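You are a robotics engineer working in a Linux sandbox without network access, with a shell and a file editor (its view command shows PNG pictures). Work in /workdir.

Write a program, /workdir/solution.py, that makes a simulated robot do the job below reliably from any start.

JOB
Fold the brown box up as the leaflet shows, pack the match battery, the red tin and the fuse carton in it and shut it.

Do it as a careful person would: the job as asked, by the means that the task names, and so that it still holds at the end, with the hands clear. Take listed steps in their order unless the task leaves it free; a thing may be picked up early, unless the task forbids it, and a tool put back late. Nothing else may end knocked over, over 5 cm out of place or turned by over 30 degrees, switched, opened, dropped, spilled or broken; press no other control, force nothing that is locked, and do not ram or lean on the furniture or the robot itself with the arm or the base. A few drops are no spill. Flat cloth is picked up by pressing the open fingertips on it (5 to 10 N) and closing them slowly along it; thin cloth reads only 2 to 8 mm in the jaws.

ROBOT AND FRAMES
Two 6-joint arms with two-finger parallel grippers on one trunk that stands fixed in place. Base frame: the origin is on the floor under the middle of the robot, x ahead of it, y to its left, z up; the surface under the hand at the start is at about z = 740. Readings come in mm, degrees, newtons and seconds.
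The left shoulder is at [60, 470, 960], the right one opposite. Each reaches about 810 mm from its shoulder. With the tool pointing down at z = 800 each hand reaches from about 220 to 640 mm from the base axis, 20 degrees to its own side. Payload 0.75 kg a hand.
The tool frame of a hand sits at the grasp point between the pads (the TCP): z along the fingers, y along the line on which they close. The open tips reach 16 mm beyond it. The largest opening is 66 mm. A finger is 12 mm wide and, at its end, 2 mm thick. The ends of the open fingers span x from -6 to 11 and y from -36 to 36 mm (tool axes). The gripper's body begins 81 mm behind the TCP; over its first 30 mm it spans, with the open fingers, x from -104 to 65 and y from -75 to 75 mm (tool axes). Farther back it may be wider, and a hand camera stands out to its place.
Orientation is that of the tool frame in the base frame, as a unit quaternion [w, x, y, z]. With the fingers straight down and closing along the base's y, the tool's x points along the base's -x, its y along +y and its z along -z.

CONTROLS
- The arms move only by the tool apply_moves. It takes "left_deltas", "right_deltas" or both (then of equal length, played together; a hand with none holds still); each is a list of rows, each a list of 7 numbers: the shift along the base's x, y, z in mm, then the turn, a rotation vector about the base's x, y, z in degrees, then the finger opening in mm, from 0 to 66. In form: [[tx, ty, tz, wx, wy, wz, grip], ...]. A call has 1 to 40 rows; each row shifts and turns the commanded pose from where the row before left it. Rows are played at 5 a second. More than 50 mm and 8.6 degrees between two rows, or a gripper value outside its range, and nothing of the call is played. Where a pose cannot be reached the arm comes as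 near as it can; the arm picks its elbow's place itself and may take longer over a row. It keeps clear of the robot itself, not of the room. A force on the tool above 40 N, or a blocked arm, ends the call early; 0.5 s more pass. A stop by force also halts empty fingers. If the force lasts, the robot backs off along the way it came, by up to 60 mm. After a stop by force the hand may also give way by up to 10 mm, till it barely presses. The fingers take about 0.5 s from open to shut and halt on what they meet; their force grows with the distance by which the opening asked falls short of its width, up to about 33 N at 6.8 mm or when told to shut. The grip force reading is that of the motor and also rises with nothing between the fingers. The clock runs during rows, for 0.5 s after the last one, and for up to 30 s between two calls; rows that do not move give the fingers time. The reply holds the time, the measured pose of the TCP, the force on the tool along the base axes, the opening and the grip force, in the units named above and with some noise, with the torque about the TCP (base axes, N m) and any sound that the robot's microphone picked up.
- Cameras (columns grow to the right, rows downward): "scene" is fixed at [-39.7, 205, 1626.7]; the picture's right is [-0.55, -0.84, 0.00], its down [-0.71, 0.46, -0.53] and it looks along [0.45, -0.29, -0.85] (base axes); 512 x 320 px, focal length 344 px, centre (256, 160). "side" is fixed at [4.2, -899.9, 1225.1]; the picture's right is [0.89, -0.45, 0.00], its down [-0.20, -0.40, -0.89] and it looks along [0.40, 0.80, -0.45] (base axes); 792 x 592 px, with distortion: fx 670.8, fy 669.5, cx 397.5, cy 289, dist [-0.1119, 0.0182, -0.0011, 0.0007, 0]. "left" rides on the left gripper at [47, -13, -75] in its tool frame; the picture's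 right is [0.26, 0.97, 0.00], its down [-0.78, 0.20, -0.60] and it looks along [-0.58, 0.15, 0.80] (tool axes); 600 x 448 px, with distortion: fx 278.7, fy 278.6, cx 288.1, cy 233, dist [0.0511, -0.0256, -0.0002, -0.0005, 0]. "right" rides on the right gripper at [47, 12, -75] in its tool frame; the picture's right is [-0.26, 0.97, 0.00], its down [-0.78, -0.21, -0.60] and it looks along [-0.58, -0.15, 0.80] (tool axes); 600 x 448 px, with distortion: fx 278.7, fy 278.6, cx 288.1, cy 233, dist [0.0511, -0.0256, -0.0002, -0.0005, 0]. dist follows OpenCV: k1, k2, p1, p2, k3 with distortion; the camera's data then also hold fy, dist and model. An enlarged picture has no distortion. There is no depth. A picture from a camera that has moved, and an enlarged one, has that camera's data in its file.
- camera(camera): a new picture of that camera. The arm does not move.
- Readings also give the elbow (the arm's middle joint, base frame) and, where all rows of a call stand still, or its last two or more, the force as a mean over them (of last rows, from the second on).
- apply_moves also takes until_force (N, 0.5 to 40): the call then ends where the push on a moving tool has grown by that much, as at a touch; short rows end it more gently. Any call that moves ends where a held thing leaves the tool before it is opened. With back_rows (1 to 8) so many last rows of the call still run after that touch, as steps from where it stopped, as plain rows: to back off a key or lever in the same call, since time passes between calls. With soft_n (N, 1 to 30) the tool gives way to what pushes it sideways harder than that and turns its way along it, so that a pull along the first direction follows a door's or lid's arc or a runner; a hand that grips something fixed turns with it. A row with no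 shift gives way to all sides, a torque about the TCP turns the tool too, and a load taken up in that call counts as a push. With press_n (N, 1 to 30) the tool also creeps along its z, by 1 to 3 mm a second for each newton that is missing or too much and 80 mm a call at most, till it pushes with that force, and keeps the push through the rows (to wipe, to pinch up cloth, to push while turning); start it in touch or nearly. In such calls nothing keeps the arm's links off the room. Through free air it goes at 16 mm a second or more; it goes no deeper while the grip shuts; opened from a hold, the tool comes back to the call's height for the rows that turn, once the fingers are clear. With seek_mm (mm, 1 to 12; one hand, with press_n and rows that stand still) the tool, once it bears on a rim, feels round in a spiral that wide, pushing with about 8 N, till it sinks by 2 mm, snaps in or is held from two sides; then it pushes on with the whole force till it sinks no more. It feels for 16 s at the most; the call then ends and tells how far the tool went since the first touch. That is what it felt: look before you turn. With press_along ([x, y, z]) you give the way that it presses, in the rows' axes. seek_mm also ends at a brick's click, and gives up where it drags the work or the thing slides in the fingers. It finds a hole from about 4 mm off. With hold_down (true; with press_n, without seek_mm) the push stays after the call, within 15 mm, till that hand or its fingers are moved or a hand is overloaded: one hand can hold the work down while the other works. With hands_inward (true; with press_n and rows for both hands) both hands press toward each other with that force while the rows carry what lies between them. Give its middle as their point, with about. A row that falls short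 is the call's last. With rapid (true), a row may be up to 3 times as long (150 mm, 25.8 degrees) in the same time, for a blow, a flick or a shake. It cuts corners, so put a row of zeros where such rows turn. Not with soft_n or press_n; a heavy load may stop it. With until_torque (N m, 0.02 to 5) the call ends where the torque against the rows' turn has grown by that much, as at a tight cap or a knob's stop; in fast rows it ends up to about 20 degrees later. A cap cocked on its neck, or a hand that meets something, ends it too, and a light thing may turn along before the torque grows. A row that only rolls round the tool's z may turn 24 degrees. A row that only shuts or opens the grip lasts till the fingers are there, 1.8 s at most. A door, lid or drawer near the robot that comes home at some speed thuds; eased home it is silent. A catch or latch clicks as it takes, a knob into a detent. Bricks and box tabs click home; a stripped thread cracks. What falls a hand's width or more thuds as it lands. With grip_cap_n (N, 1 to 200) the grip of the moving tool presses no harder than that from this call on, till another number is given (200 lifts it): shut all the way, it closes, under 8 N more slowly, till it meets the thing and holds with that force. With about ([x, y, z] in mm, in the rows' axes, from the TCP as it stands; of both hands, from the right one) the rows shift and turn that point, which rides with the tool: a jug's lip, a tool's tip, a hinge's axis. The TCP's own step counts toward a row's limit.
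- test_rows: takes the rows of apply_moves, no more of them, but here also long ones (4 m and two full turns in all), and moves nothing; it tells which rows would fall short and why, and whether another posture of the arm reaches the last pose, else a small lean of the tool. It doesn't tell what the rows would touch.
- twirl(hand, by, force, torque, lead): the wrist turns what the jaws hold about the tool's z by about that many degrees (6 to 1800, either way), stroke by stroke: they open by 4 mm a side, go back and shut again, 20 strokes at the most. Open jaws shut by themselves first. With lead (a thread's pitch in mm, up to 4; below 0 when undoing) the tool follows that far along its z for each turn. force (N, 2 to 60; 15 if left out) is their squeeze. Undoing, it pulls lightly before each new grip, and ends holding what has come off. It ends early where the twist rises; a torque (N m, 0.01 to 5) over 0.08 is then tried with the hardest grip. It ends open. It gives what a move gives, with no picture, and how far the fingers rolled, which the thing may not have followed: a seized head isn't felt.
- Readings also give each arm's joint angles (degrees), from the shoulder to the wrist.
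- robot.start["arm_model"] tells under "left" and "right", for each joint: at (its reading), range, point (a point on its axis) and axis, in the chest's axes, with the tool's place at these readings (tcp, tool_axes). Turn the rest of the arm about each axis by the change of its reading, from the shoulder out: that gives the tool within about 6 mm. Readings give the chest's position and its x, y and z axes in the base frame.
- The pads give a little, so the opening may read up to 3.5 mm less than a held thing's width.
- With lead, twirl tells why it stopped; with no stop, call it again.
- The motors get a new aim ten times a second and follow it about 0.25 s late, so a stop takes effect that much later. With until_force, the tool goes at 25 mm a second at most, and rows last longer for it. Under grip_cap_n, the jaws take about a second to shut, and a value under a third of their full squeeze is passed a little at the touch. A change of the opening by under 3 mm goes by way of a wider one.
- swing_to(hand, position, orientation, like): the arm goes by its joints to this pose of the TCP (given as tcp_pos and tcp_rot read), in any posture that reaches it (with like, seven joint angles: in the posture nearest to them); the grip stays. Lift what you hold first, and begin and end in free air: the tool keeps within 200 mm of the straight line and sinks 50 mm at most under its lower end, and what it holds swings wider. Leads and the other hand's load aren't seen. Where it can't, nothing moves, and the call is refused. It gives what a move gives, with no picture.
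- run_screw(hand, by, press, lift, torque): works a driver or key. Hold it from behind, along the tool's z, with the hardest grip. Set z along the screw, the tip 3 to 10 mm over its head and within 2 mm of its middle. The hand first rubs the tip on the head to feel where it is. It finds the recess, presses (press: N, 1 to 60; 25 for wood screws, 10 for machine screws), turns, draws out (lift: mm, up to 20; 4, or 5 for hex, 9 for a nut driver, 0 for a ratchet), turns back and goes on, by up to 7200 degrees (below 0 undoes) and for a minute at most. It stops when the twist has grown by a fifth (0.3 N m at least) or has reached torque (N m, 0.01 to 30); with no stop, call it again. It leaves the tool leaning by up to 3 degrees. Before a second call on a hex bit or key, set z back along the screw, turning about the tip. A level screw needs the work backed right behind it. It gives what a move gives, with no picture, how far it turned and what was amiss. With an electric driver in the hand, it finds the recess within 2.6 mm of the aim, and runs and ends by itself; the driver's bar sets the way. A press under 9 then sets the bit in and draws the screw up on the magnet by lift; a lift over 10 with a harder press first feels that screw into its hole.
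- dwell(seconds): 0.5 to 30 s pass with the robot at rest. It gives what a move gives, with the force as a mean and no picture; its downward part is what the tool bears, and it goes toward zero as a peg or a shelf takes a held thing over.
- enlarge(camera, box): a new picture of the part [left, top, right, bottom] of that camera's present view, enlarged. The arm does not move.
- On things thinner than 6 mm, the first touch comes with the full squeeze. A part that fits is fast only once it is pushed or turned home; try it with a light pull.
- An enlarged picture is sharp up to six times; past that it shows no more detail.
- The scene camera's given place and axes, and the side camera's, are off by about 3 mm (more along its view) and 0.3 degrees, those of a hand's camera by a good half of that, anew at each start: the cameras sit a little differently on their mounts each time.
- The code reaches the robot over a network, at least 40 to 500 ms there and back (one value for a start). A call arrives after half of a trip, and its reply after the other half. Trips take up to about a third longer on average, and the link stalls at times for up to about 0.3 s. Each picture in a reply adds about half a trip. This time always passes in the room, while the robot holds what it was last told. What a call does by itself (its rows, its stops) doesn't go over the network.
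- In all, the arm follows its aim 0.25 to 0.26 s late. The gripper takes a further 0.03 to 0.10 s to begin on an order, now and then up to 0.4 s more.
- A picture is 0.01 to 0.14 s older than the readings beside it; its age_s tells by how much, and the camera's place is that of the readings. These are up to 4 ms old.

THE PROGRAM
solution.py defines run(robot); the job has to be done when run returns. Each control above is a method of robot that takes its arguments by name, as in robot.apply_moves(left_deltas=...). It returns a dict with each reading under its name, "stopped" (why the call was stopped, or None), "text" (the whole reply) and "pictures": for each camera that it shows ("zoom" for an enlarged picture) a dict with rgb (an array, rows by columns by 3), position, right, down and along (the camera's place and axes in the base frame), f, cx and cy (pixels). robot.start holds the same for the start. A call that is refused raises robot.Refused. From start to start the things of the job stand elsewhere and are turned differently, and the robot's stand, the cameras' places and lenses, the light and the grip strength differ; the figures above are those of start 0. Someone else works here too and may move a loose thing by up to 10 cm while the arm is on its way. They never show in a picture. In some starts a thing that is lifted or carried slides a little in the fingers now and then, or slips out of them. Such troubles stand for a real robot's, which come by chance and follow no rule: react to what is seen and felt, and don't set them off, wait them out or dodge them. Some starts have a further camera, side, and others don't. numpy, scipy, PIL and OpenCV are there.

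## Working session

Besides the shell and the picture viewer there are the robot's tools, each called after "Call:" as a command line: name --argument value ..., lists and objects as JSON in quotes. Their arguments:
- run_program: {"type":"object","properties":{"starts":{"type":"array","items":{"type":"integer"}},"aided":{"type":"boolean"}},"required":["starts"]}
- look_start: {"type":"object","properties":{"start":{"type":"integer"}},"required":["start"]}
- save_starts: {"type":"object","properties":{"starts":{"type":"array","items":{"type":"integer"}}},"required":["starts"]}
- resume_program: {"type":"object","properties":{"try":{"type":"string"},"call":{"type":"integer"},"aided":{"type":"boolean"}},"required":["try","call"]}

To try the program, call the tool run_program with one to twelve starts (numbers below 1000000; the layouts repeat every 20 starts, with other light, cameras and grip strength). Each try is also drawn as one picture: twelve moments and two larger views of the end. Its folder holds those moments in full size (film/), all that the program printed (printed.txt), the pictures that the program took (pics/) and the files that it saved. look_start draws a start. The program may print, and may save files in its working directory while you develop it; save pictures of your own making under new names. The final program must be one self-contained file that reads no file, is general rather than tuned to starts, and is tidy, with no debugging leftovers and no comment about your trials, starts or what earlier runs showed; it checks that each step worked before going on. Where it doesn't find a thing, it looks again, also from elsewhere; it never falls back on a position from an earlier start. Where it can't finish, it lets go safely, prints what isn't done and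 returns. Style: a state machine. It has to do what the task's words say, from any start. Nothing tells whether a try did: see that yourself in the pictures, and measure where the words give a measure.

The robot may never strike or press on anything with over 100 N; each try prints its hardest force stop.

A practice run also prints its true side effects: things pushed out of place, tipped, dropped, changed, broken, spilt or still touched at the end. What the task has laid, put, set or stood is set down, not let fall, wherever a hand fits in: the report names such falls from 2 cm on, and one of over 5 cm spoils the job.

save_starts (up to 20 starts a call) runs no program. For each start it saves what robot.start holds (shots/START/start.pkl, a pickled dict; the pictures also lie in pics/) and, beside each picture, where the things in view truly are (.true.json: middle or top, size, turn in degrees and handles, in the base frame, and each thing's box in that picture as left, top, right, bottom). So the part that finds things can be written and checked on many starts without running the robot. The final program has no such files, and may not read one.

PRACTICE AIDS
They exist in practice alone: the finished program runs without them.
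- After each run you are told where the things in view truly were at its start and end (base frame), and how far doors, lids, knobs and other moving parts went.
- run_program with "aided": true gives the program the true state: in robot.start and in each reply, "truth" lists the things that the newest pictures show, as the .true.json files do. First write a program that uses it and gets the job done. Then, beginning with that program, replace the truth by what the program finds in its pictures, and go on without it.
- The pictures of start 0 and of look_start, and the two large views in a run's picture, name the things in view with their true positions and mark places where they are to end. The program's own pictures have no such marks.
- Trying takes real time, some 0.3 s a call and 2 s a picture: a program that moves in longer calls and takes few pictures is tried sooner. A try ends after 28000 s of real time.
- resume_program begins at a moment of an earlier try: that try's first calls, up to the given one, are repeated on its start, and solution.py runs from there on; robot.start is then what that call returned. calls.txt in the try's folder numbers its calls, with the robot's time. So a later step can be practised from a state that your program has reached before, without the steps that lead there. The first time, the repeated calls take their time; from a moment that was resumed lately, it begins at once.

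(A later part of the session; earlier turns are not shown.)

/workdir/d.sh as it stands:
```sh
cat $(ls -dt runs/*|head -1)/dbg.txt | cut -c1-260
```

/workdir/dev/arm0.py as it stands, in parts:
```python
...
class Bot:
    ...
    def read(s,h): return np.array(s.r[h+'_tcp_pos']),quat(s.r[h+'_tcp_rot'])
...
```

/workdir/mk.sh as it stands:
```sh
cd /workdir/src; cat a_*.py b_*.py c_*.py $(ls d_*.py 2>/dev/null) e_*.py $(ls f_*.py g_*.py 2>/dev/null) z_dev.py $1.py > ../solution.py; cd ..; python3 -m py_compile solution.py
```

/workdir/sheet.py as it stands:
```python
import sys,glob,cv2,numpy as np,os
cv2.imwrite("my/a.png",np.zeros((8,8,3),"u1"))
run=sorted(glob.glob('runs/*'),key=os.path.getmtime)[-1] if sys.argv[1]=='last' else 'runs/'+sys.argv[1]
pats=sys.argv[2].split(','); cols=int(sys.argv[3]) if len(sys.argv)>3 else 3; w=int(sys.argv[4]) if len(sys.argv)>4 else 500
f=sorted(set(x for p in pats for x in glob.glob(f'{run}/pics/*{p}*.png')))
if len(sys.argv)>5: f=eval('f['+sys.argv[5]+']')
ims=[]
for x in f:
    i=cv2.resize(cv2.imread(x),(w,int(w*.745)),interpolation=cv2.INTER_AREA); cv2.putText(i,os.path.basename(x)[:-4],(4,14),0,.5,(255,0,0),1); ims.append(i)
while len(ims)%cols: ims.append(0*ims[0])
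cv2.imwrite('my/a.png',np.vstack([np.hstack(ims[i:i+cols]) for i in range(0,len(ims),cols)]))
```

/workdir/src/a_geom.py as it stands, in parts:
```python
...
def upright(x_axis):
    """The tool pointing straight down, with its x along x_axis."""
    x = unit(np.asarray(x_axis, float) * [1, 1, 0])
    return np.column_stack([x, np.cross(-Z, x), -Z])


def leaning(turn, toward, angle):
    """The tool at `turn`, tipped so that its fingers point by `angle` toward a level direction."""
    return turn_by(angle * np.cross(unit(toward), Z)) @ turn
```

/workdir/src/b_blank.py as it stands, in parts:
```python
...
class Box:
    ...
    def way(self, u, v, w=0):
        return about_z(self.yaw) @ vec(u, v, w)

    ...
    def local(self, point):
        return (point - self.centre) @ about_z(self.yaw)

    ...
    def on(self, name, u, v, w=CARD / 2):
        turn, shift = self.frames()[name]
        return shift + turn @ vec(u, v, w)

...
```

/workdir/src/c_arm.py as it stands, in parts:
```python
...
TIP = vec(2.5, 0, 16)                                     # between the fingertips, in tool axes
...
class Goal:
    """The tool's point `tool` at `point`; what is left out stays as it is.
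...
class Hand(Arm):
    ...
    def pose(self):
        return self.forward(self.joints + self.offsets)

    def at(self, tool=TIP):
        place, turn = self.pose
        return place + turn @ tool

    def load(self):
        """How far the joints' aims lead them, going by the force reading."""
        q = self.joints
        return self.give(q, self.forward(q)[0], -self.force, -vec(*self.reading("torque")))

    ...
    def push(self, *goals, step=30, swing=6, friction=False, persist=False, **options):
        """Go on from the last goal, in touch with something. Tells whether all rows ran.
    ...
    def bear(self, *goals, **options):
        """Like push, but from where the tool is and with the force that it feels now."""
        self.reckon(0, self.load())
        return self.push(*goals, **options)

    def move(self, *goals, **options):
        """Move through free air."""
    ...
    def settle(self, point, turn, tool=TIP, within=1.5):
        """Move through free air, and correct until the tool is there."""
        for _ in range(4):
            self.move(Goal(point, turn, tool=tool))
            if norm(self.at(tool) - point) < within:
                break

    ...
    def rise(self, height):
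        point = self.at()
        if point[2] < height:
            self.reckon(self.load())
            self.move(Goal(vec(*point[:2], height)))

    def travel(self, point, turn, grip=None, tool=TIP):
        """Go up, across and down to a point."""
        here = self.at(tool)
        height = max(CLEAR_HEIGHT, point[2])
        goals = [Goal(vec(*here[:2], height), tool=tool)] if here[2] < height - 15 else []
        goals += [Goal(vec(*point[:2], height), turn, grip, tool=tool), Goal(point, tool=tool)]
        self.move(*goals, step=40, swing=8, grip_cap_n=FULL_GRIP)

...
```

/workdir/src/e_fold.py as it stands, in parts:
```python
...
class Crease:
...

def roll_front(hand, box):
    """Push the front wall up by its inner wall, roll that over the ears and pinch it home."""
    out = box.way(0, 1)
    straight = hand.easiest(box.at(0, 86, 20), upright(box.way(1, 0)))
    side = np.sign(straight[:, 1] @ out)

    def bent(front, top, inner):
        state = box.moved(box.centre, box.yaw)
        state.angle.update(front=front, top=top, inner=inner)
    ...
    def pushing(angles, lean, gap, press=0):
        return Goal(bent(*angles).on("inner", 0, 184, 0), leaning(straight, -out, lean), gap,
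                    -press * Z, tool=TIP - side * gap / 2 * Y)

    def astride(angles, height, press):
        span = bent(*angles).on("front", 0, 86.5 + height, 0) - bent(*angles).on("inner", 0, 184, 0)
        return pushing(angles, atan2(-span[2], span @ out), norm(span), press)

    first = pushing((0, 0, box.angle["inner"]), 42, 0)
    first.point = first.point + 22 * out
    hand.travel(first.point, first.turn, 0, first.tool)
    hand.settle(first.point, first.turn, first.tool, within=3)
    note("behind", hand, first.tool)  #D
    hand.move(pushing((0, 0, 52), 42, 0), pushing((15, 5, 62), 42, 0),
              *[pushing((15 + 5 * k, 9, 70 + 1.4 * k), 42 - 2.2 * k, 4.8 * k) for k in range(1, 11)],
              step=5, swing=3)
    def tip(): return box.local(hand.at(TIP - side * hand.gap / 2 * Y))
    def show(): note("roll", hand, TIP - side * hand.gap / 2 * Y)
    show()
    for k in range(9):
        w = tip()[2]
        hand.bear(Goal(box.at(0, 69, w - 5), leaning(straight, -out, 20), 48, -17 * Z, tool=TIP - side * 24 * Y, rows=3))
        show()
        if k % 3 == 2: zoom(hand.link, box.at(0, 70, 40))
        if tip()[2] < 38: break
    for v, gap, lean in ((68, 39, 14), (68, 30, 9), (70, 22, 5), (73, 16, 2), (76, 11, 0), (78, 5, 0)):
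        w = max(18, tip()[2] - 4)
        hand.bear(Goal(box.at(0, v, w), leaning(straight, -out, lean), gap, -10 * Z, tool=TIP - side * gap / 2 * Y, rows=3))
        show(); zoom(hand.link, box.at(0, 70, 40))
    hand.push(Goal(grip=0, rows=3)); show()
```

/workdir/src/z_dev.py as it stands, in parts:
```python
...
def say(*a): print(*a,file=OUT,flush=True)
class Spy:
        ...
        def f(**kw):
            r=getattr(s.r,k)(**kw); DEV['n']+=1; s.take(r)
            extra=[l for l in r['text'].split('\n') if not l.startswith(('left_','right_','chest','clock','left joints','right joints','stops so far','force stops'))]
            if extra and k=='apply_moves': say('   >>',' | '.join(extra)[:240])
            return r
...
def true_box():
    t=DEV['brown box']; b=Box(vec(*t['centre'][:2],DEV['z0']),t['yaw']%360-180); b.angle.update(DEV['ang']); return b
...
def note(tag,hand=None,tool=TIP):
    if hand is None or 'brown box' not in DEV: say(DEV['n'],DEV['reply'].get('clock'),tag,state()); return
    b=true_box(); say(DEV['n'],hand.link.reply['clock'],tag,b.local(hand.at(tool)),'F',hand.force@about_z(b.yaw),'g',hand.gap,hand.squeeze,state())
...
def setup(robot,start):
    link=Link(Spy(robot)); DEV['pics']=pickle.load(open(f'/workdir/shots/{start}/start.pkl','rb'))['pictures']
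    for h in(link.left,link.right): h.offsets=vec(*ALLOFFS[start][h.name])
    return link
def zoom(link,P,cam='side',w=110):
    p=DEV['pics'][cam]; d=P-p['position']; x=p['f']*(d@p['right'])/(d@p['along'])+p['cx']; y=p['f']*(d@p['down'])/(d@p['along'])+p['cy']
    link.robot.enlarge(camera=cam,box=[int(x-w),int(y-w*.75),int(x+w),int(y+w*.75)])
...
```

View /workdir/my/a.png

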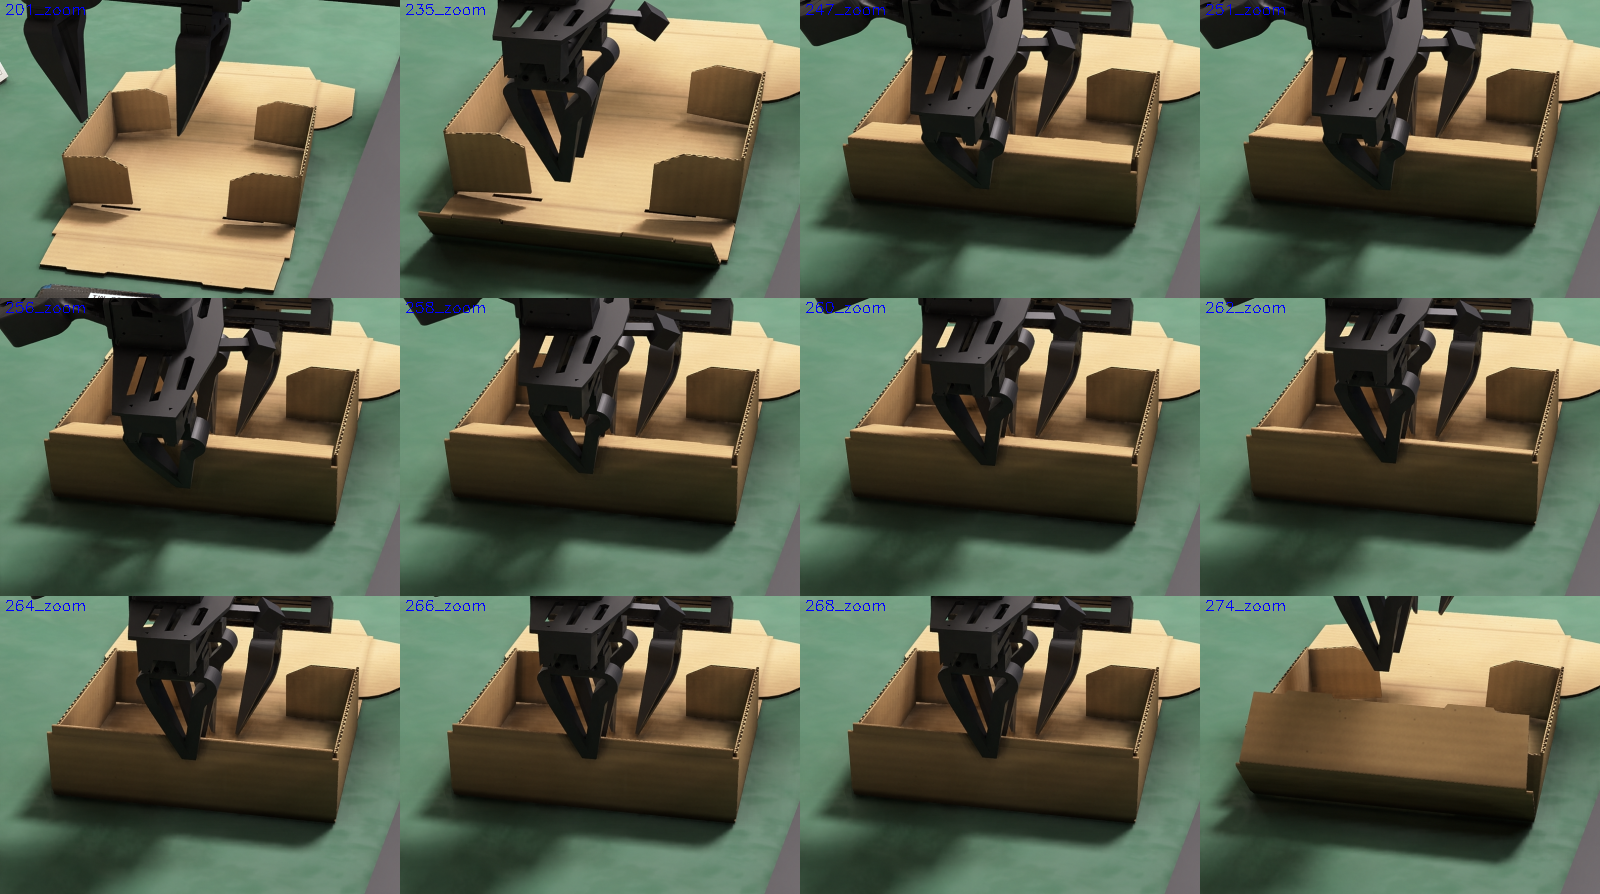

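```bash
cd /workdir; python3 - <<'E'
s=open('src/e_fold.py').read()
a=s.index('    hand.move(pushing((0, 0, 52)')
new='''    hand.move(pushing((0, 0, 52), 42, 0), pushing((15, 5, 62), 42, 0),
              *[pushing((15 + 5 * k, 9, 70 + 1.4 * k), 42 - 2.2 * k, 4.8 * k) for k in range(1, 11)],
              step=5, swing=3)
    def show(): note("roll", hand, TIP - side * hand.gap / 2 * Y)
    show()
    for ang, h, press in (((78, 8, 82), 42, 3), ((90, 8, 82), 42, 3), ((91, 8, 100), 38, 6), ((91, 8, 115), 32, 8), ((91, 10, 128), 25, 8), ((91, 15, 135), 20, 8), ((91, 30, 130), 17, 6), ((91, 50, 120), 14, 3), ((91, 70, 110), 12, 0)):
        g = astride(ang, h, press); g.rows = 3
        hand.push(g, persist=True); say(ang, box.local(g.point), g.grip)
        show(); zoom(hand.link, box.at(0, 70, 40))
    hand.push(Goal(grip=0, rows=3)); show()
'''
open('src/e_fold.py','w').write(s[:a].replace('0, 184, 0','0, 186, 0')+new)
E
cat > src/t5.py <<'E'
def run(robot):
    link=setup(robot,15); L,R=link.left,link.right
    look=lambda: link.robot.camera(camera='scene')
    look(); roll_front(L,true_box())
    L.bear(Goal(L.at()+2*Z,grip=36,rows=2)); L.rise(850); R.rise(850); look(); note('end')
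    zoom(link,true_box().at(0,70,40))
E
sh mk.sh t5
```

```text
(no output)
```

Call:
resume_program --try "050_start15" --call 198 --aided true

```text
start 15: the program ran to its end; ended at 376 s after 28 calls; force stops 0; side effects: none; picture: runs/051_start15/film.png
truly, at the start (base frame, mm): brown box middle [316.0, -6.0, 741.0], turned 174.0 degrees; match battery middle [346.0, 224.0, 749.0], turned -81.0 degrees; brown box inside top [316.0, -8.0, 743.0], turned 174.0 degrees; red tin middle [516.0, 372.0, 751.0], turned 127.0 degrees; fuse carton middle [517.0, 255.0, 750.0], turned 170.0 degrees; brown box right side middle [189.0, 7.0, 741.0], turned to 0.0 degrees (shut 90.0, open 0.0); brown box front wall middle [327.0, 106.0, 741.0], turned to -0.0 degrees (shut 90.0, open 0.0); brown box back wall middle [304.0, -118.0, 741.0], turned to -0.0 degrees (shut 90.0, open 0.0); brown box wall top middle [330.0, 134.0, 741.0], turned to -0.0 degrees (shut 90.0, open 0.0); brown box right front ear middle [201.0, 119.0, 741.0], turned to -0.0 degrees (shut 90.0, open 0.0); brown box right back ear middle [178.0, -104.0, 741.0], turned to 0.0 degrees (shut 90.0, open 0.0); brown box left side middle [442.0, -19.0, 741.0], turned to 0.0 degrees (shut 90.0, open 0.0); brown box inner wall middle [333.0, 163.0, 741.0], turned to -0.0 degrees (shut 90.0, open 0.0); brown box left front ear middle [453.0, 93.0, 741.0], turned to -0.0 degrees (shut 90.0, open 0.0); brown box left back ear middle [431.0, -130.0, 741.0], turned to 0.0 degrees (shut 90.0, open 0.0); brown box lid middle [294.0, -224.0, 741.0], turned to 0.0 degrees (shut 90.0, open 0.0)
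truly, at the end (base frame, mm): brown box middle [348.0, -56.0, 741.0], turned -174.0 degrees; match battery middle [346.0, 224.0, 749.0], turned -81.0 degrees; brown box inside top [348.0, -57.0, 743.0], turned -174.0 degrees; red tin middle [516.0, 372.0, 751.0], turned 127.0 degrees; fuse carton middle [517.0, 255.0, 750.0], turned 170.0 degrees; brown box inner wall middle [338.0, 42.0, 801.0], turned to 72.8 degrees (shut 90.0, open 0.0); brown box wall top middle [336.0, 63.0, 785.0], turned to 26.2 degrees (shut 90.0, open 0.0); brown box front wall middle [338.0, 46.0, 762.0], turned to 51.7 degrees (shut 90.0, open 0.0); brown box left front ear middle [414.0, 38.0, 770.0], turned to 84.4 degrees (shut 90.0, open 0.0); brown box right front ear middle [266.0, 23.0, 769.0], turned to 84.3 degrees (shut 90.0, open 0.0); brown box right back ear middle [282.0, -149.0, 769.0], turned to 83.1 degrees (shut 90.0, open 0.0); brown box left back ear middle [432.0, -134.0, 770.0], turned to 82.3 degrees (shut 90.0, open 0.0); brown box back wall middle [359.0, -167.0, 742.0], turned to 0.0 degrees (shut 90.0, open 0.0); brown box right side middle [245.0, -66.0, 767.0], turned to 86.1 degrees (shut 90.0, open 0.0); brown box left side middle [452.0, -45.0, 767.0], turned to 84.5 degrees (shut 90.0, open 0.0); brown box lid middle [370.0, -274.0, 742.0], turned to -0.0 degrees (shut 90.0, open 0.0)
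truly, parts that move: brown box right side turns from 90 (shut) to 0 (open) degrees: 0 at the start, 0 to 87.7 on the way, 86.1 at the end; brown box front wall turns from 90 (shut) to 0 (open) degrees: -0 at the start, -0.5 to 90.6 on the way, 51.7 at the end; brown box back wall turns from 90 (shut) to 0 (open) degrees: -0 at the start, -0 to 0.1 on the way, 0 at the end; brown box wall top turns from 90 (shut) to 0 (open) degrees: -0 at the start, -1 to 57.1 on the way, 26.2 at the end; brown box right front ear turns from 90 (shut) to 0 (open) degrees: -0 at the start, -0 to 91.1 on the way, 84.3 at the end; brown box right back ear turns from 90 (shut) to 0 (open) degrees: 0 at the start, 0 to 83.9 on the way, 83.1 at the end; brown box left side turns from 90 (shut) to 0 (open) degrees: 0 at the start, 0 to 87.6 on the way, 84.5 at the end; brown box inner wall turns from 90 (shut) to 0 (open) degrees: -0 at the start, -0 to 124.4 on the way, 72.8 at the end
```

```bash
cd /workdir; sh d.sh; python3 sheet.py last zoom 4 400 -8:
```

```text
3 348.2 behind [  1.9 197.6  28.6] F [-0.5  1.5  3. ] g 0.0 26.0 inner:41 nbe:83 top:1 fbe:82 ns:86 fs:82 ffe:84 nfe:83 | 349 -53 6
4 355.6 roll [ 0.7 72.4 67.1] F [-3.8  7.3  2.8] g 47.2 0.1 inner:93 nbe:83 top:10 fbe:82 front:64 ns:84 fs:82 ffe:84 nfe:85 | 349 -53 6
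(78, 8, 82) [-0.  57.2 68.4] 47.346987445345235
5 356.8 roll [ 0.3 58.5 65.2] F [ 2.4 -1.4  1.7] g 47.6 0.4 inner:92 nbe:83 top:9 fbe:82 front:74 ns:84 fs:82 ffe:86 nfe:87 | 349 -53 6
(90, 8, 82) [-0.  43.9 60.8] 47.346987445345285
7 358.3 roll [ 0.3 47.  59.8] F [-3.6  7.7  4.1] g 48.2 1.7 inner:90 nbe:83 top:9 fbe:82 front:85 ns:84 fs:82 ffe:89 nfe:89 | 349 -53 6
(91, 8, 100) [-0.  44.7 47.2] 43.311007862924676
9 359.7 roll [-0.  48.3 46. ] F [-3.3  7.2  5.2] g 42.9 0.0 inner:104 nbe:83 top:10 fbe:82 front:90 ns:84 fs:82 ffe:91 nfe:91 | 349 -53 6
(91, 8, 115) [-0.  49.2 37.3] 38.422634587749975
11 361.2 roll [ 0.1 50.3 41.4] F [-4.3  8.2 10.9] g 38.2 1.5 inner:109 nbe:83 top:13 fbe:82 front:91 ns:84 fs:82 ffe:91 nfe:91 | 349 -53 6
(91, 10, 128) [-0.  55.9 28.9] 31.77985799393568
13 362.6 roll [ 0.2 54.4 37.9] F [-5.2 10.7 18.1] g 33.8 12.1 inner:115 nbe:83 top:13 fbe:82 front:90 ns:84 fs:83 ffe:90 nfe:90 | 349 -53 6
(91, 15, 135) [-0.  62.2 23.5] 25.496985410500574
15 364.6 roll [ 0.5 60.3 35.2] F [-1.5  6.3 20.9] g 28.7 15.4 inner:119 nbe:83 top:18 fbe:82 front:90 ns:85 fs:84 ffe:91 nfe:91 | 349 -54 6
(91, 30, 130) [-0.  67.1 19.6] 20.634946767074403
17 366.5 roll [ 0.8 65.7 32.3] F [-5.3 12.3 20.2] g 23.3 16.0 inner:122 nbe:83 top:26 fbe:82 front:90 ns:86 fs:86 ffe:90 nfe:90 | 349 -54 6
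(91, 50, 120) [-0.  72.3 16. ] 15.50377011073388
19 368.5 roll [ 1.1 70.6 29.6] F [-2.4  6.9 17.3] g 17.8 12.2 inner:124 nbe:83 top:34 fbe:82 front:90 ns:87 fs:87 ffe:90 nfe:90 | 349 -54 6
(91, 70, 110) [-0.  78.3 13.1] 9.486916873147551
21 370.4 roll [ 1.1 76.4 27.6] F [-7.1 14.5 15.9] g 12.2 14.0 inner:123 nbe:83 top:48 fbe:82 front:90 ns:87 fs:87 ffe:90 nfe:90 | 349 -54 6
23 372.0 roll [ 1.4 80.6 25.9] F [-3.2  9.  14.4] g 8.0 32.5 inner:122 nbe:83 top:57 fbe:82 front:91 ns:88 fs:88 ffe:90 nfe:90 | 349 -54 6
27 None end inner:73 nbe:83 top:26 fbe:82 front:52 ns:86 fs:84 ffe:84 nfe:84 | 348 -56 6
```

```bash
cd /workdir; python3 - <<'E'
s=open('src/e_fold.py').read()
s=s.replace('def roll_front(hand, box):','def roll_front(hand, box, along=45):').replace('on("inner", 0, 186, 0)','on("inner", along, 186, 0)').replace('on("front", 0, 86.5 + height, 0)','on("front", along, 86.5 + height, 0)')
s=s.replace("        show(); zoom(hand.link, box.at(0, 70, 40))\n","        show()\n")
open('src/e_fold.py','w').write(s)
E
cat > src/t5.py <<'E'
def run(robot):
    link=setup(robot,15); L,R=link.left,link.right
    look=lambda: link.robot.camera(camera='scene')
    look(); roll_front(L,true_box())
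    R.bear(Goal(R.at()+4*Z,rows=2)); R.rise(830); look(); b=true_box()
    spot=b.at(-84,82,58); turn=leaning(upright(b.way(0,1)),b.way(0,1),20)
    R.travel(spot+20*Z,turn,10); R.settle(spot+8*Z,turn); note('above',R)
    zoom(link,b.at(0,70,40))
    R.push(Goal(spot))
    for f in(10,20,28,35):
        R.bear(Goal(R.at(),force=-f*Z,rows=3)); note('press',R); note('left',L)
    zoom(link,b.at(0,70,40))
    R.bear(Goal(R.at()+10*Z,rows=2)); R.rise(850)
    L.bear(Goal(L.at()+2*Z,grip=36,rows=2)); L.rise(850); look(); note('end')
    zoom(link,true_box().at(0,70,40))
E
sh mk.sh t5
```

```text
(no output)
```

Call:
resume_program --try "050_start15" --call 198 --aided true

```text
start 15: the program ran to its end; ended at 389 s after 35 calls; force stops 0; side effects: none; picture: runs/052_start15/film.png
truly, at the start (base frame, mm): brown box middle [316.0, -6.0, 741.0], turned 174.0 degrees; match battery middle [346.0, 224.0, 749.0], turned -81.0 degrees; brown box inside top [316.0, -8.0, 743.0], turned 174.0 degrees; red tin middle [516.0, 372.0, 751.0], turned 127.0 degrees; fuse carton middle [517.0, 255.0, 750.0], turned 170.0 degrees; brown box right side middle [189.0, 7.0, 741.0], turned to 0.0 degrees (shut 90.0, open 0.0); brown box front wall middle [327.0, 106.0, 741.0], turned to -0.0 degrees (shut 90.0, open 0.0); brown box back wall middle [304.0, -118.0, 741.0], turned to -0.0 degrees (shut 90.0, open 0.0); brown box wall top middle [330.0, 134.0, 741.0], turned to -0.0 degrees (shut 90.0, open 0.0); brown box right front ear middle [201.0, 119.0, 741.0], turned to -0.0 degrees (shut 90.0, open 0.0); brown box right back ear middle [178.0, -104.0, 741.0], turned to 0.0 degrees (shut 90.0, open 0.0); brown box left side middle [442.0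, -19.0, 741.0], turned to 0.0 degrees (shut 90.0, open 0.0); brown box inner wall middle [333.0, 163.0, 741.0], turned to -0.0 degrees (shut 90.0, open 0.0); brown box left front ear middle [453.0, 93.0, 741.0], turned to -0.0 degrees (shut 90.0, open 0.0); brown box left back ear middle [431.0, -130.0, 741.0], turned to 0.0 degrees (shut 90.0, open 0.0); brown box lid middle [294.0, -224.0, 741.0], turned to 0.0 degrees (shut 90.0, open 0.0)
truly, at the end (base frame, mm): brown box middle [353.0, -55.0, 741.0], turned -175.0 degrees; match battery middle [346.0, 224.0, 749.0], turned -81.0 degrees; brown box inside top [353.0, -57.0, 743.0], turned -175.0 degrees; red tin middle [516.0, 372.0, 751.0], turned 127.0 degrees; fuse carton middle [517.0, 255.0, 750.0], turned 170.0 degrees; brown box inner wall middle [344.0, 39.0, 798.0], turned to 72.7 degrees (shut 90.0, open 0.0); brown box right front ear middle [271.0, 23.0, 769.0], turned to 84.4 degrees (shut 90.0, open 0.0); brown box left front ear middle [420.0, 37.0, 770.0], turned to 84.6 degrees (shut 90.0, open 0.0); brown box wall top middle [342.0, 62.0, 785.0], turned to 33.8 degrees (shut 90.0, open 0.0); brown box front wall middle [344.0, 47.0, 762.0], turned to 52.1 degrees (shut 90.0, open 0.0); brown box right side middle [251.0, -65.0, 767.0], turned to 86.2 degrees (shut 90.0, open 0.0); brown box left side middle [457.0, -45.0, 767.0], turned to 84.6 degrees (shut 90.0, open 0.0); brown box right back ear middle [287.0, -149.0, 769.0], turned to 83.0 degrees (shut 90.0, open 0.0); brown box left back ear middle [437.0, -135.0, 770.0], turned to 82.3 degrees (shut 90.0, open 0.0); brown box back wall middle [364.0, -167.0, 742.0], turned to 0.1 degrees (shut 90.0, open 0.0); brown box lid middle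 [374.0, -274.0, 742.0], turned to -0.1 degrees (shut 90.0, open 0.0)
truly, parts that move: brown box right side turns from 90 (shut) to 0 (open) degrees: 0 at the start, 0 to 88 on the way, 86.2 at the end; brown box front wall turns from 90 (shut) to 0 (open) degrees: -0 at the start, -0 to 90.6 on the way, 52.1 at the end; brown box back wall turns from 90 (shut) to 0 (open) degrees: -0 at the start, -0 to 0.1 on the way, 0.1 at the end; brown box wall top turns from 90 (shut) to 0 (open) degrees: -0 at the start, -0 to 60.8 on the way, 33.8 at the end; brown box right front ear turns from 90 (shut) to 0 (open) degrees: -0 at the start, -0 to 91 on the way, 84.4 at the end; brown box right back ear turns from 90 (shut) to 0 (open) degrees: 0 at the start, 0 to 83.1 on the way, 83 at the end; brown box left side turns from 90 (shut) to 0 (open) degrees: 0 at the start, 0 to 88 on the way, 84.6 at the end; brown box inner wall turns from 90 (shut) to 0 (open) degrees: -0 at the start, -0 to 124.6 on the way, 72.7 at the end
```

```bash
cd /workdir; sh d.sh | grep -v '^('; python3 sheet.py last zoom 3 500 -3:
```

```text
3 348.2 behind [ 44.4 197.5  27. ] F [-3.3  3.   2.9] g 0.0 26.0 inner:41 nbe:83 top:1 fbe:82 ns:86 fs:82 ffe:84 nfe:83 | 349 -53 6
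4 355.6 roll [47.1 71.5 69. ] F [-4.7  7.3  3.3] g 47.4 0.1 inner:89 nbe:83 top:10 fbe:82 front:67 ns:84 fs:82 ffe:85 nfe:86 | 349 -53 6
5 356.8 roll [47.2 59.8 63.7] F [ 4.5 -2.4  1. ] g 47.6 0.1 inner:92 nbe:83 top:10 fbe:82 front:76 ns:84 fs:82 ffe:87 nfe:87 | 349 -53 6
6 358.1 roll [46.6 46.7 60.5] F [-3.5  7.3  4.2] g 47.8 0.0 inner:88 nbe:83 top:9 fbe:82 front:87 ns:84 fs:82 ffe:89 nfe:89 | 349 -53 6
7 359.3 roll [46.2 48.3 45.5] F [-3.7  7.4  5.4] g 43.6 0.0 inner:104 nbe:83 top:10 fbe:82 front:90 ns:84 fs:82 ffe:91 nfe:91 | 349 -53 6
8 360.5 roll [46.4 50.3 41.3] F [-3.7  6.5  9.6] g 38.6 0.4 inner:109 nbe:83 top:13 fbe:82 front:91 ns:84 fs:82 ffe:91 nfe:91 | 349 -53 6
9 361.8 roll [46.4 54.5 38.5] F [-4.7  8.8 17.4] g 34.1 14.6 inner:115 nbe:83 top:13 fbe:82 front:90 ns:84 fs:83 ffe:90 nfe:90 | 349 -53 6
10 363.5 roll [46.9 60.1 36.6] F [-1.7  4.5 21.3] g 28.8 16.3 inner:119 nbe:83 top:16 fbe:82 front:90 ns:84 fs:84 ffe:90 nfe:91 | 349 -54 6
11 365.2 roll [47.1 65.2 34.2] F [-7.4 13.4 21.7] g 24.1 15.5 inner:120 nbe:83 top:24 fbe:82 front:90 ns:86 fs:86 ffe:90 nfe:90 | 349 -54 6
12 367.0 roll [47.4 71.1 31.8] F [-7.9 15.8 20.7] g 17.6 11.9 inner:125 nbe:83 top:33 fbe:82 front:90 ns:87 fs:87 ffe:90 nfe:90 | 349 -54 6
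13 368.7 roll [47.7 76.2 29.9] F [-6.8 12.2 15.3] g 12.6 17.4 inner:123 nbe:83 top:46 fbe:82 front:90 ns:87 fs:87 ffe:90 nfe:90 | 349 -54 6
14 370.1 roll [45.7 81.  28. ] F [-7.4 14.3 16.1] g 8.2 27.0 inner:122 nbe:83 top:56 fbe:82 front:91 ns:88 fs:88 ffe:90 nfe:90 | 350 -54 5
22 377.9 above [-85.3  84.   65.4] F [ 3.6  6.7 -2.3] g 9.7 0.0 inner:120 nbe:83 top:59 fbe:82 front:90 ns:88 fs:88 ffe:90 nfe:90 | 350 -56 5
25 380.1 press [-83.8  82.5  58.4] F [-2.3 -2.3  3.5] g 9.7 0.1 inner:120 nbe:83 top:59 fbe:82 front:90 ns:88 fs:88 ffe:90 nfe:90 | 350 -56 5
25 380.1 left [46.6 85.4 28.2] F [-3.5  7.  13.8] g 8.0 27.1 inner:120 nbe:83 top:59 fbe:82 front:90 ns:88 fs:88 ffe:90 nfe:90 | 350 -56 5
26 381.3 press [-83.8  82.5  58.2] F [ 3.5  4.7 21.1] g 9.5 0.0 inner:120 nbe:83 top:60 fbe:82 front:90 ns:88 fs:88 ffe:90 nfe:90 | 350 -56 5
26 381.3 left [46.7 85.3 28.1] F [-3.2  9.  13.9] g 8.0 26.3 inner:120 nbe:83 top:60 fbe:82 front:90 ns:88 fs:88 ffe:90 nfe:90 | 350 -56 5
27 382.6 press [-83.8  82.5  58.1] F [ 0.4  1.7 25.1] g 9.5 0.1 inner:119 nbe:83 top:60 fbe:82 front:90 ns:88 fs:88 ffe:90 nfe:90 | 350 -56 5
27 382.6 left [46.7 85.2 28. ] F [-2.7  6.7 13.5] g 8.0 26.7 inner:119 nbe:83 top:60 fbe:82 front:90 ns:88 fs:88 ffe:90 nfe:90 | 350 -56 5
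28 383.8 press [-83.8  82.4  58. ] F [-0.9  0.3 34.1] g 9.5 0.1 inner:119 nbe:83 top:61 fbe:82 front:90 ns:88 fs:88 ffe:90 nfe:90 | 350 -56 5
28 383.8 left [46.8 85.2 27.9] F [-3.1  6.8 13.7] g 8.1 27.1 inner:119 nbe:83 top:61 fbe:82 front:90 ns:88 fs:88 ffe:90 nfe:90 | 350 -56 5
34 None end inner:73 nbe:83 top:34 fbe:82 front:52 ns:86 fs:85 ffe:85 nfe:84 | 353 -55 5
```

View /workdir/my/a.png

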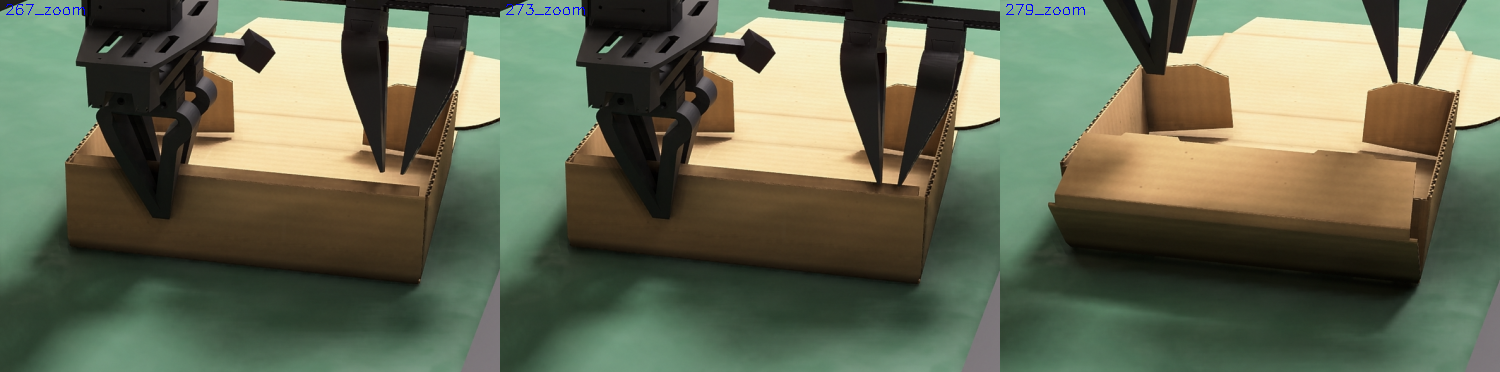

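```bash
cd /workdir; python3 - <<'E'
import json
d=json.load(open('shots/15/pics/'+[f for f in __import__('os').listdir('shots/15/pics') if f.endswith('true.json')][0]))
for t in (d if isinstance(d,list) else d.get('things',d)): print(json.dumps(t)[:420])
E
```

```text
{"name": "brown box", "centre": [316.0, -6.0, 741.0], "size": [203.0, 173.0, 3.0], "yaw": 174.0, "tilt": 0, "foot_top_z": [740.0, 743.0], "box": [340, 291, 533, 375]}
{"name": "match battery", "centre": [346.0, 224.0, 749.0], "size": [34.0, 96.0, 19.0], "yaw": -81.0, "tilt": 0, "foot_top_z": [740.0, 759.0], "box": [304, 391, 400, 429]}
{"name": "brown box inside", "top": [316.0, -8.0, 743.0], "size": [176.0, 136.0], "yaw": 174.0}
{"name": "red tin", "centre": [516.0, 372.0, 751.0], "size": [50.0, 50.0, 22.0], "yaw": 127.0, "tilt": 0, "foot_top_z": [740.0, 761.0], "box": [102, 431, 159, 480]}
{"name": "fuse carton", "centre": [517.0, 255.0, 750.0], "size": [62.0, 42.0, 21.0], "yaw": 170.0, "tilt": 0, "foot_top_z": [740.0, 761.0], "box": [162, 371, 231, 420]}
{"name": "brown box right side", "centre": [189.0, 7.0, 741.0], "moves": "turns", "axis": [0.1, 0.99, 0.0], "pivot": [215.0, 4.0, 741.0], "now": 0.0, "shut_open": [90.0, 0.0], "box": [495, 316, 536, 376]}
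{"name": "brown box front wall", "centre": [327.0, 106.0, 741.0], "moves": "turns", "axis": [0.99, -0.1, 0.0], "pivot": [324.0, 80.0, 741.0], "now": -0.0, "shut_open": [90.0, 0.0], "box": [318, 340, 494, 396]}
{"name": "brown box back wall", "centre": [304.0, -118.0, 741.0], "moves": "turns", "axis": [-0.99, 0.1, 0.0], "pivot": [307.0, -92.0, 741.0], "now": -0.0, "shut_open": [90.0, 0.0], "box": [398, 278, 542, 315]}
{"name": "brown box wall top", "centre": [330.0, 134.0, 741.0], "moves": "turns", "axis": [0.99, -0.1, 0.0], "pivot": [330.0, 131.0, 741.0], "now": -0.0, "shut_open": [90.0, 0.0], "box": [319, 358, 478, 397]}
{"name": "brown box right front ear", "centre": [201.0, 119.0, 741.0], "handles": [[207.0, 141.0, 741.0]], "moves": "turns", "axis": [0.99, -0.1, 0.0], "pivot": [197.0, 90.0, 741.0], "now": -0.0, "shut_open": [90.0, 0.0], "box": [481, 372, 514, 404]}
{"name": "brown box right back ear", "centre": [178.0, -104.0, 741.0], "handles": [[180.0, -127.0, 741.0]], "moves": "turns", "axis": [-0.99, 0.1, 0.0], "pivot": [180.0, -76.0, 741.0], "now": 0.0, "shut_open": [90.0, 0.0]}
{"name": "brown box left side", "centre": [442.0, -19.0, 741.0], "moves": "turns", "axis": [-0.1, -0.99, 0.0], "pivot": [417.0, -16.0, 741.0], "now": 0.0, "shut_open": [90.0, 0.0], "box": [306, 286, 396, 340]}
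{"name": "brown box inner wall", "centre": [333.0, 163.0, 741.0], "handles": [[334.0, 180.0, 741.0]], "moves": "turns", "axis": [0.99, -0.1, 0.0], "pivot": [330.0, 138.0, 741.0], "now": -0.0, "shut_open": [90.0, 0.0], "box": [300, 361, 476, 421]}
{"name": "brown box left front ear", "centre": [453.0, 93.0, 741.0], "handles": [[446.0, 117.0, 741.0]], "moves": "turns", "axis": [0.99, -0.1, 0.0], "pivot": [451.0, 64.0, 741.0], "now": -0.0, "shut_open": [90.0, 0.0], "box": [290, 332, 339, 361]}
{"name": "brown box left back ear", "centre": [431.0, -130.0, 741.0], "handles": [[419.0, -151.0, 741.0]], "moves": "turns", "axis": [-0.99, 0.1, 0.0], "pivot": [434.0, -102.0, 741.0], "now": 0.0, "shut_open": [90.0, 0.0], "box": [366, 274, 410, 292]}
{"name": "brown box lid", "centre": [294.0, -224.0, 741.0], "moves": "turns", "axis": [-0.99, 0.1, 0.0], "pivot": [302.0, -143.0, 741.0], "now": 0.0, "shut_open": [90.0, 0.0], "box": [413, 246, 557, 300]}
```

```bash
cd /workdir; cat > src/t5.py <<'E'
def run(robot):
    link=setup(robot,15); L,R=link.left,link.right; L.grip=0
    look=lambda: link.robot.camera(camera='scene')
    look(); b=true_box()
    t=L.pose[1]
    L.bear(Goal(b.at(47,80,28),grip=16,rows=3)); note('loose',L)
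    L.move(Goal(b.at(47,80,18),rows=2)); note('down',L)
    L.move(Goal(b.at(47,80,7),rows=2)); note('down',L)
    L.push(Goal(b.at(47,83,7),grip=0,rows=4)); note('deep',L)
    L.push(Goal(b.at(47,83,7),grip=0,rows=4)); note('deep',L)
    spot=b.at(-84,81,57)
    R.push(Goal(spot))
    for f in(20,35):
        R.bear(Goal(R.at(),force=-f*Z,rows=3)); note('press',R); note('left',L)
    L.push(Goal(grip=0,rows=6),grip_cap_n=12); note('light',L)
    L.push(Goal(grip=0,rows=6),grip_cap_n=6); note('light',L)
    R.bear(Goal(R.at(),force=-37*Z,rows=3)); note('press',R); note('left',L)
    L.push(Goal(grip=0,rows=6),grip_cap_n=200); note('hard',L)
    R.bear(Goal(R.at()+10*Z,rows=2)); R.rise(850)
    L.bear(Goal(L.at()+2*Z,grip=36,rows=2)); L.rise(850); look(); note('end')
    zoom(link,true_box().at(0,70,40))
E
sh mk.sh t5
```

```text
(no output)
```

Call:
resume_program --try "052_start15" --call 220 --aided true

```text
start 15: the program ran to its end; ended at 400 s after 19 calls; force stops 0; side effects: spares box front is still touched; spares box inner is still touched; picture: runs/053_start15/film.png
truly, at the start (base frame, mm): brown box middle [316.0, -6.0, 741.0], turned 174.0 degrees; match battery middle [346.0, 224.0, 749.0], turned -81.0 degrees; brown box inside top [316.0, -8.0, 743.0], turned 174.0 degrees; red tin middle [516.0, 372.0, 751.0], turned 127.0 degrees; fuse carton middle [517.0, 255.0, 750.0], turned 170.0 degrees; brown box right side middle [189.0, 7.0, 741.0], turned to 0.0 degrees (shut 90.0, open 0.0); brown box front wall middle [327.0, 106.0, 741.0], turned to -0.0 degrees (shut 90.0, open 0.0); brown box back wall middle [304.0, -118.0, 741.0], turned to -0.0 degrees (shut 90.0, open 0.0); brown box wall top middle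 [330.0, 134.0, 741.0], turned to -0.0 degrees (shut 90.0, open 0.0); brown box right front ear middle [201.0, 119.0, 741.0], turned to -0.0 degrees (shut 90.0, open 0.0); brown box right back ear middle [178.0, -104.0, 741.0], turned to 0.0 degrees (shut 90.0, open 0.0); brown box left side middle [442.0, -19.0, 741.0], turned to 0.0 degrees (shut 90.0, open 0.0); brown box inner wall middle [333.0, 163.0, 741.0], turned to -0.0 degrees (shut 90.0, open 0.0); brown box left front ear middle [453.0, 93.0, 741.0], turned to -0.0 degrees (shut 90.0, open 0.0); brown box left back ear middle [431.0, -130.0, 741.0], turned to 0.0 degrees (shut 90.0, open 0.0); brown box lid middle [294.0, -224.0, 741.0], turned to 0.0 degrees (shut 90.0, open 0.0)
truly, at the end (base frame, mm): brown box middle [358.0, -42.0, 816.0], turned -175.0 degrees; match battery middle [346.0, 224.0, 749.0], turned -81.0 degrees; red tin middle [516.0, 372.0, 751.0], turned 127.0 degrees; fuse carton middle [517.0, 255.0, 750.0], turned 170.0 degrees; brown box left front ear middle [410.0, 43.0, 872.0], turned to 89.3 degrees (shut 90.0, open 0.0); brown box right front ear middle [272.0, 32.0, 826.0], turned to 89.3 degrees (shut 90.0, open 0.0); brown box inner wall middle [340.0, 21.0, 857.0], turned to 99.4 degrees (shut 90.0, open 0.0); brown box front wall middle [341.0, 42.0, 849.0], turned to 86.8 degrees (shut 90.0, open 0.0); brown box wall top middle [332.0, 37.0, 875.0], turned to 44.1 degrees (shut 90.0, open 0.0); brown box left side middle [447.0, -38.0, 872.0], turned to 87.9 degrees (shut 90.0, open 0.0); brown box right side middle [253.0, -53.0, 808.0], turned to 87.9 degrees (shut 90.0, open 0.0); brown box left back ear middle [430.0, -126.0, 856.0], turned to 82.2 degrees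 (shut 90.0, open 0.0); brown box right back ear middle [289.0, -137.0, 810.0], turned to 82.7 degrees (shut 90.0, open 0.0); brown box back wall middle [371.0, -153.0, 805.0], turned to -1.2 degrees (shut 90.0, open 0.0); brown box lid middle [383.0, -259.0, 792.0], turned to -0.6 degrees (shut 90.0, open 0.0); brown box left lid wing middle [494.0, -253.0, 828.0], turned to 0.6 degrees (shut 90.0, open 0.0)
truly, parts that move: brown box right side turns from 90 (shut) to 0 (open) degrees: 0 at the start, 0 to 88.1 on the way, 87.9 at the end; brown box front wall turns from 90 (shut) to 0 (open) degrees: -0 at the start, -0 to 90.6 on the way, 86.8 at the end; brown box back wall turns from 90 (shut) to 0 (open) degrees: -0 at the start, -1.2 to 0.6 on the way, -1.2 at the end; brown box wall top turns from 90 (shut) to 0 (open) degrees: -0 at the start, -0 to 63.9 on the way, 44.1 at the end; brown box right front ear turns from 90 (shut) to 0 (open) degrees: -0 at the start, -0 to 91 on the way, 89.3 at the end; brown box right back ear turns from 90 (shut) to 0 (open) degrees: 0 at the start, 0 to 83.1 on the way, 82.7 at the end; brown box left side turns from 90 (shut) to 0 (open) degrees: 0 at the start, 0 to 88.1 on the way, 87.9 at the end; brown box inner wall turns from 90 (shut) to 0 (open) degrees: -0 at the start, -0 to 124.6 on the way, 99.4 at the end
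```

```bash
cd /workdir; sh d.sh | grep -v '^('
```

```text
2 379.3 loose [45.4 82.8 24.2] F [-5.4  9.8  1.1] g 14.7 2.9 ffe:90 inner:120 top:51 front:90 nfe:90 ns:88 fs:88 nbe:83 fbe:82 | 350 -57 5 tilt 1
3 381.1 down [46.3 82.5 10.8] F [-1.4  4.5  4.7] g 15.8 2.4 ffe:90 inner:118 top:54 front:90 nfe:90 ns:88 fs:88 nbe:83 fbe:82 | 350 -57 6
4 382.2 down [45.2 81.8  6.2] F [-6.7 10.8  9.2] g 16.2 2.0 ffe:90 inner:119 top:52 front:90 nfe:90 ns:88 fs:88 nbe:83 fbe:82 | 350 -55 6
5 383.6 deep [46.  84.9  6.1] F [-4.6  8.5  2.7] g 8.5 28.1 ffe:90 inner:121 top:58 front:90 nfe:90 ns:88 fs:88 nbe:83 fbe:82 | 350 -58 6
6 385.0 deep [45.9 84.9  6.2] F [-4.4  9.3  3.3] g 8.5 28.1 ffe:90 inner:121 top:59 front:90 nfe:90 ns:88 fs:88 nbe:83 fbe:82 | 350 -58 6
8 387.3 press [-78.8  86.6  59. ] F [2.5 3.3 9.9] g 9.6 0.1 ffe:90 inner:120 top:59 front:90 nfe:90 ns:88 fs:88 nbe:83 fbe:82 | 350 -58 6
8 387.3 left [46.1 84.9  6.1] F [-3.4  7.3  3.4] g 8.5 27.7 ffe:90 inner:120 top:59 front:90 nfe:90 ns:88 fs:88 nbe:83 fbe:82 | 350 -58 6
9 388.5 press [-78.9  86.5  58.8] F [ 5.2 11.7 26.3] g 9.6 0.1 ffe:90 inner:120 top:60 front:90 nfe:90 ns:88 fs:88 nbe:83 fbe:82 | 350 -58 6
9 388.5 left [46.1 84.9  6.1] F [-3.4  7.4  1.9] g 8.5 27.8 ffe:90 inner:120 top:60 front:90 nfe:90 ns:88 fs:88 nbe:83 fbe:82 | 350 -58 6
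10 390.4 light [46.1 84.8  6. ] F [-0.2 -0.7  4.3] g 8.8 13.8 ffe:90 inner:119 top:61 front:90 nfe:90 ns:88 fs:88 nbe:83 fbe:82 | 350 -58 6
11 392.2 light [46.2 84.7  5.8] F [ 0.6 -1.1  4.5] g 8.8 7.1 ffe:90 inner:117 top:62 front:90 nfe:90 ns:88 fs:88 nbe:83 fbe:82 | 350 -58 6
12 393.4 press [-78.8  87.2  58.5] F [ 0.2 -0.2 31.6] g 9.6 0.0 ffe:90 inner:116 top:63 front:90 nfe:90 ns:88 fs:88 nbe:83 fbe:82 | 350 -59 6
12 393.4 left [46.3 85.8  5.8] F [0.5 0.  4.7] g 8.9 7.3 ffe:90 inner:116 top:63 front:90 nfe:90 ns:88 fs:88 nbe:83 fbe:82 | 350 -59 6
13 395.3 hard [46.4 85.7  5.8] F [-0.1  0.3  5. ] g 8.8 33.0 ffe:90 inner:116 top:64 front:90 nfe:90 ns:88 fs:88 nbe:83 fbe:82 | 350 -59 6
18 None end ffe:89 inner:99 top:44 front:87 nfe:89 ns:88 fs:88 nbe:83 fbe:82 back:-1 | 358 -42 5 tilt 19
```

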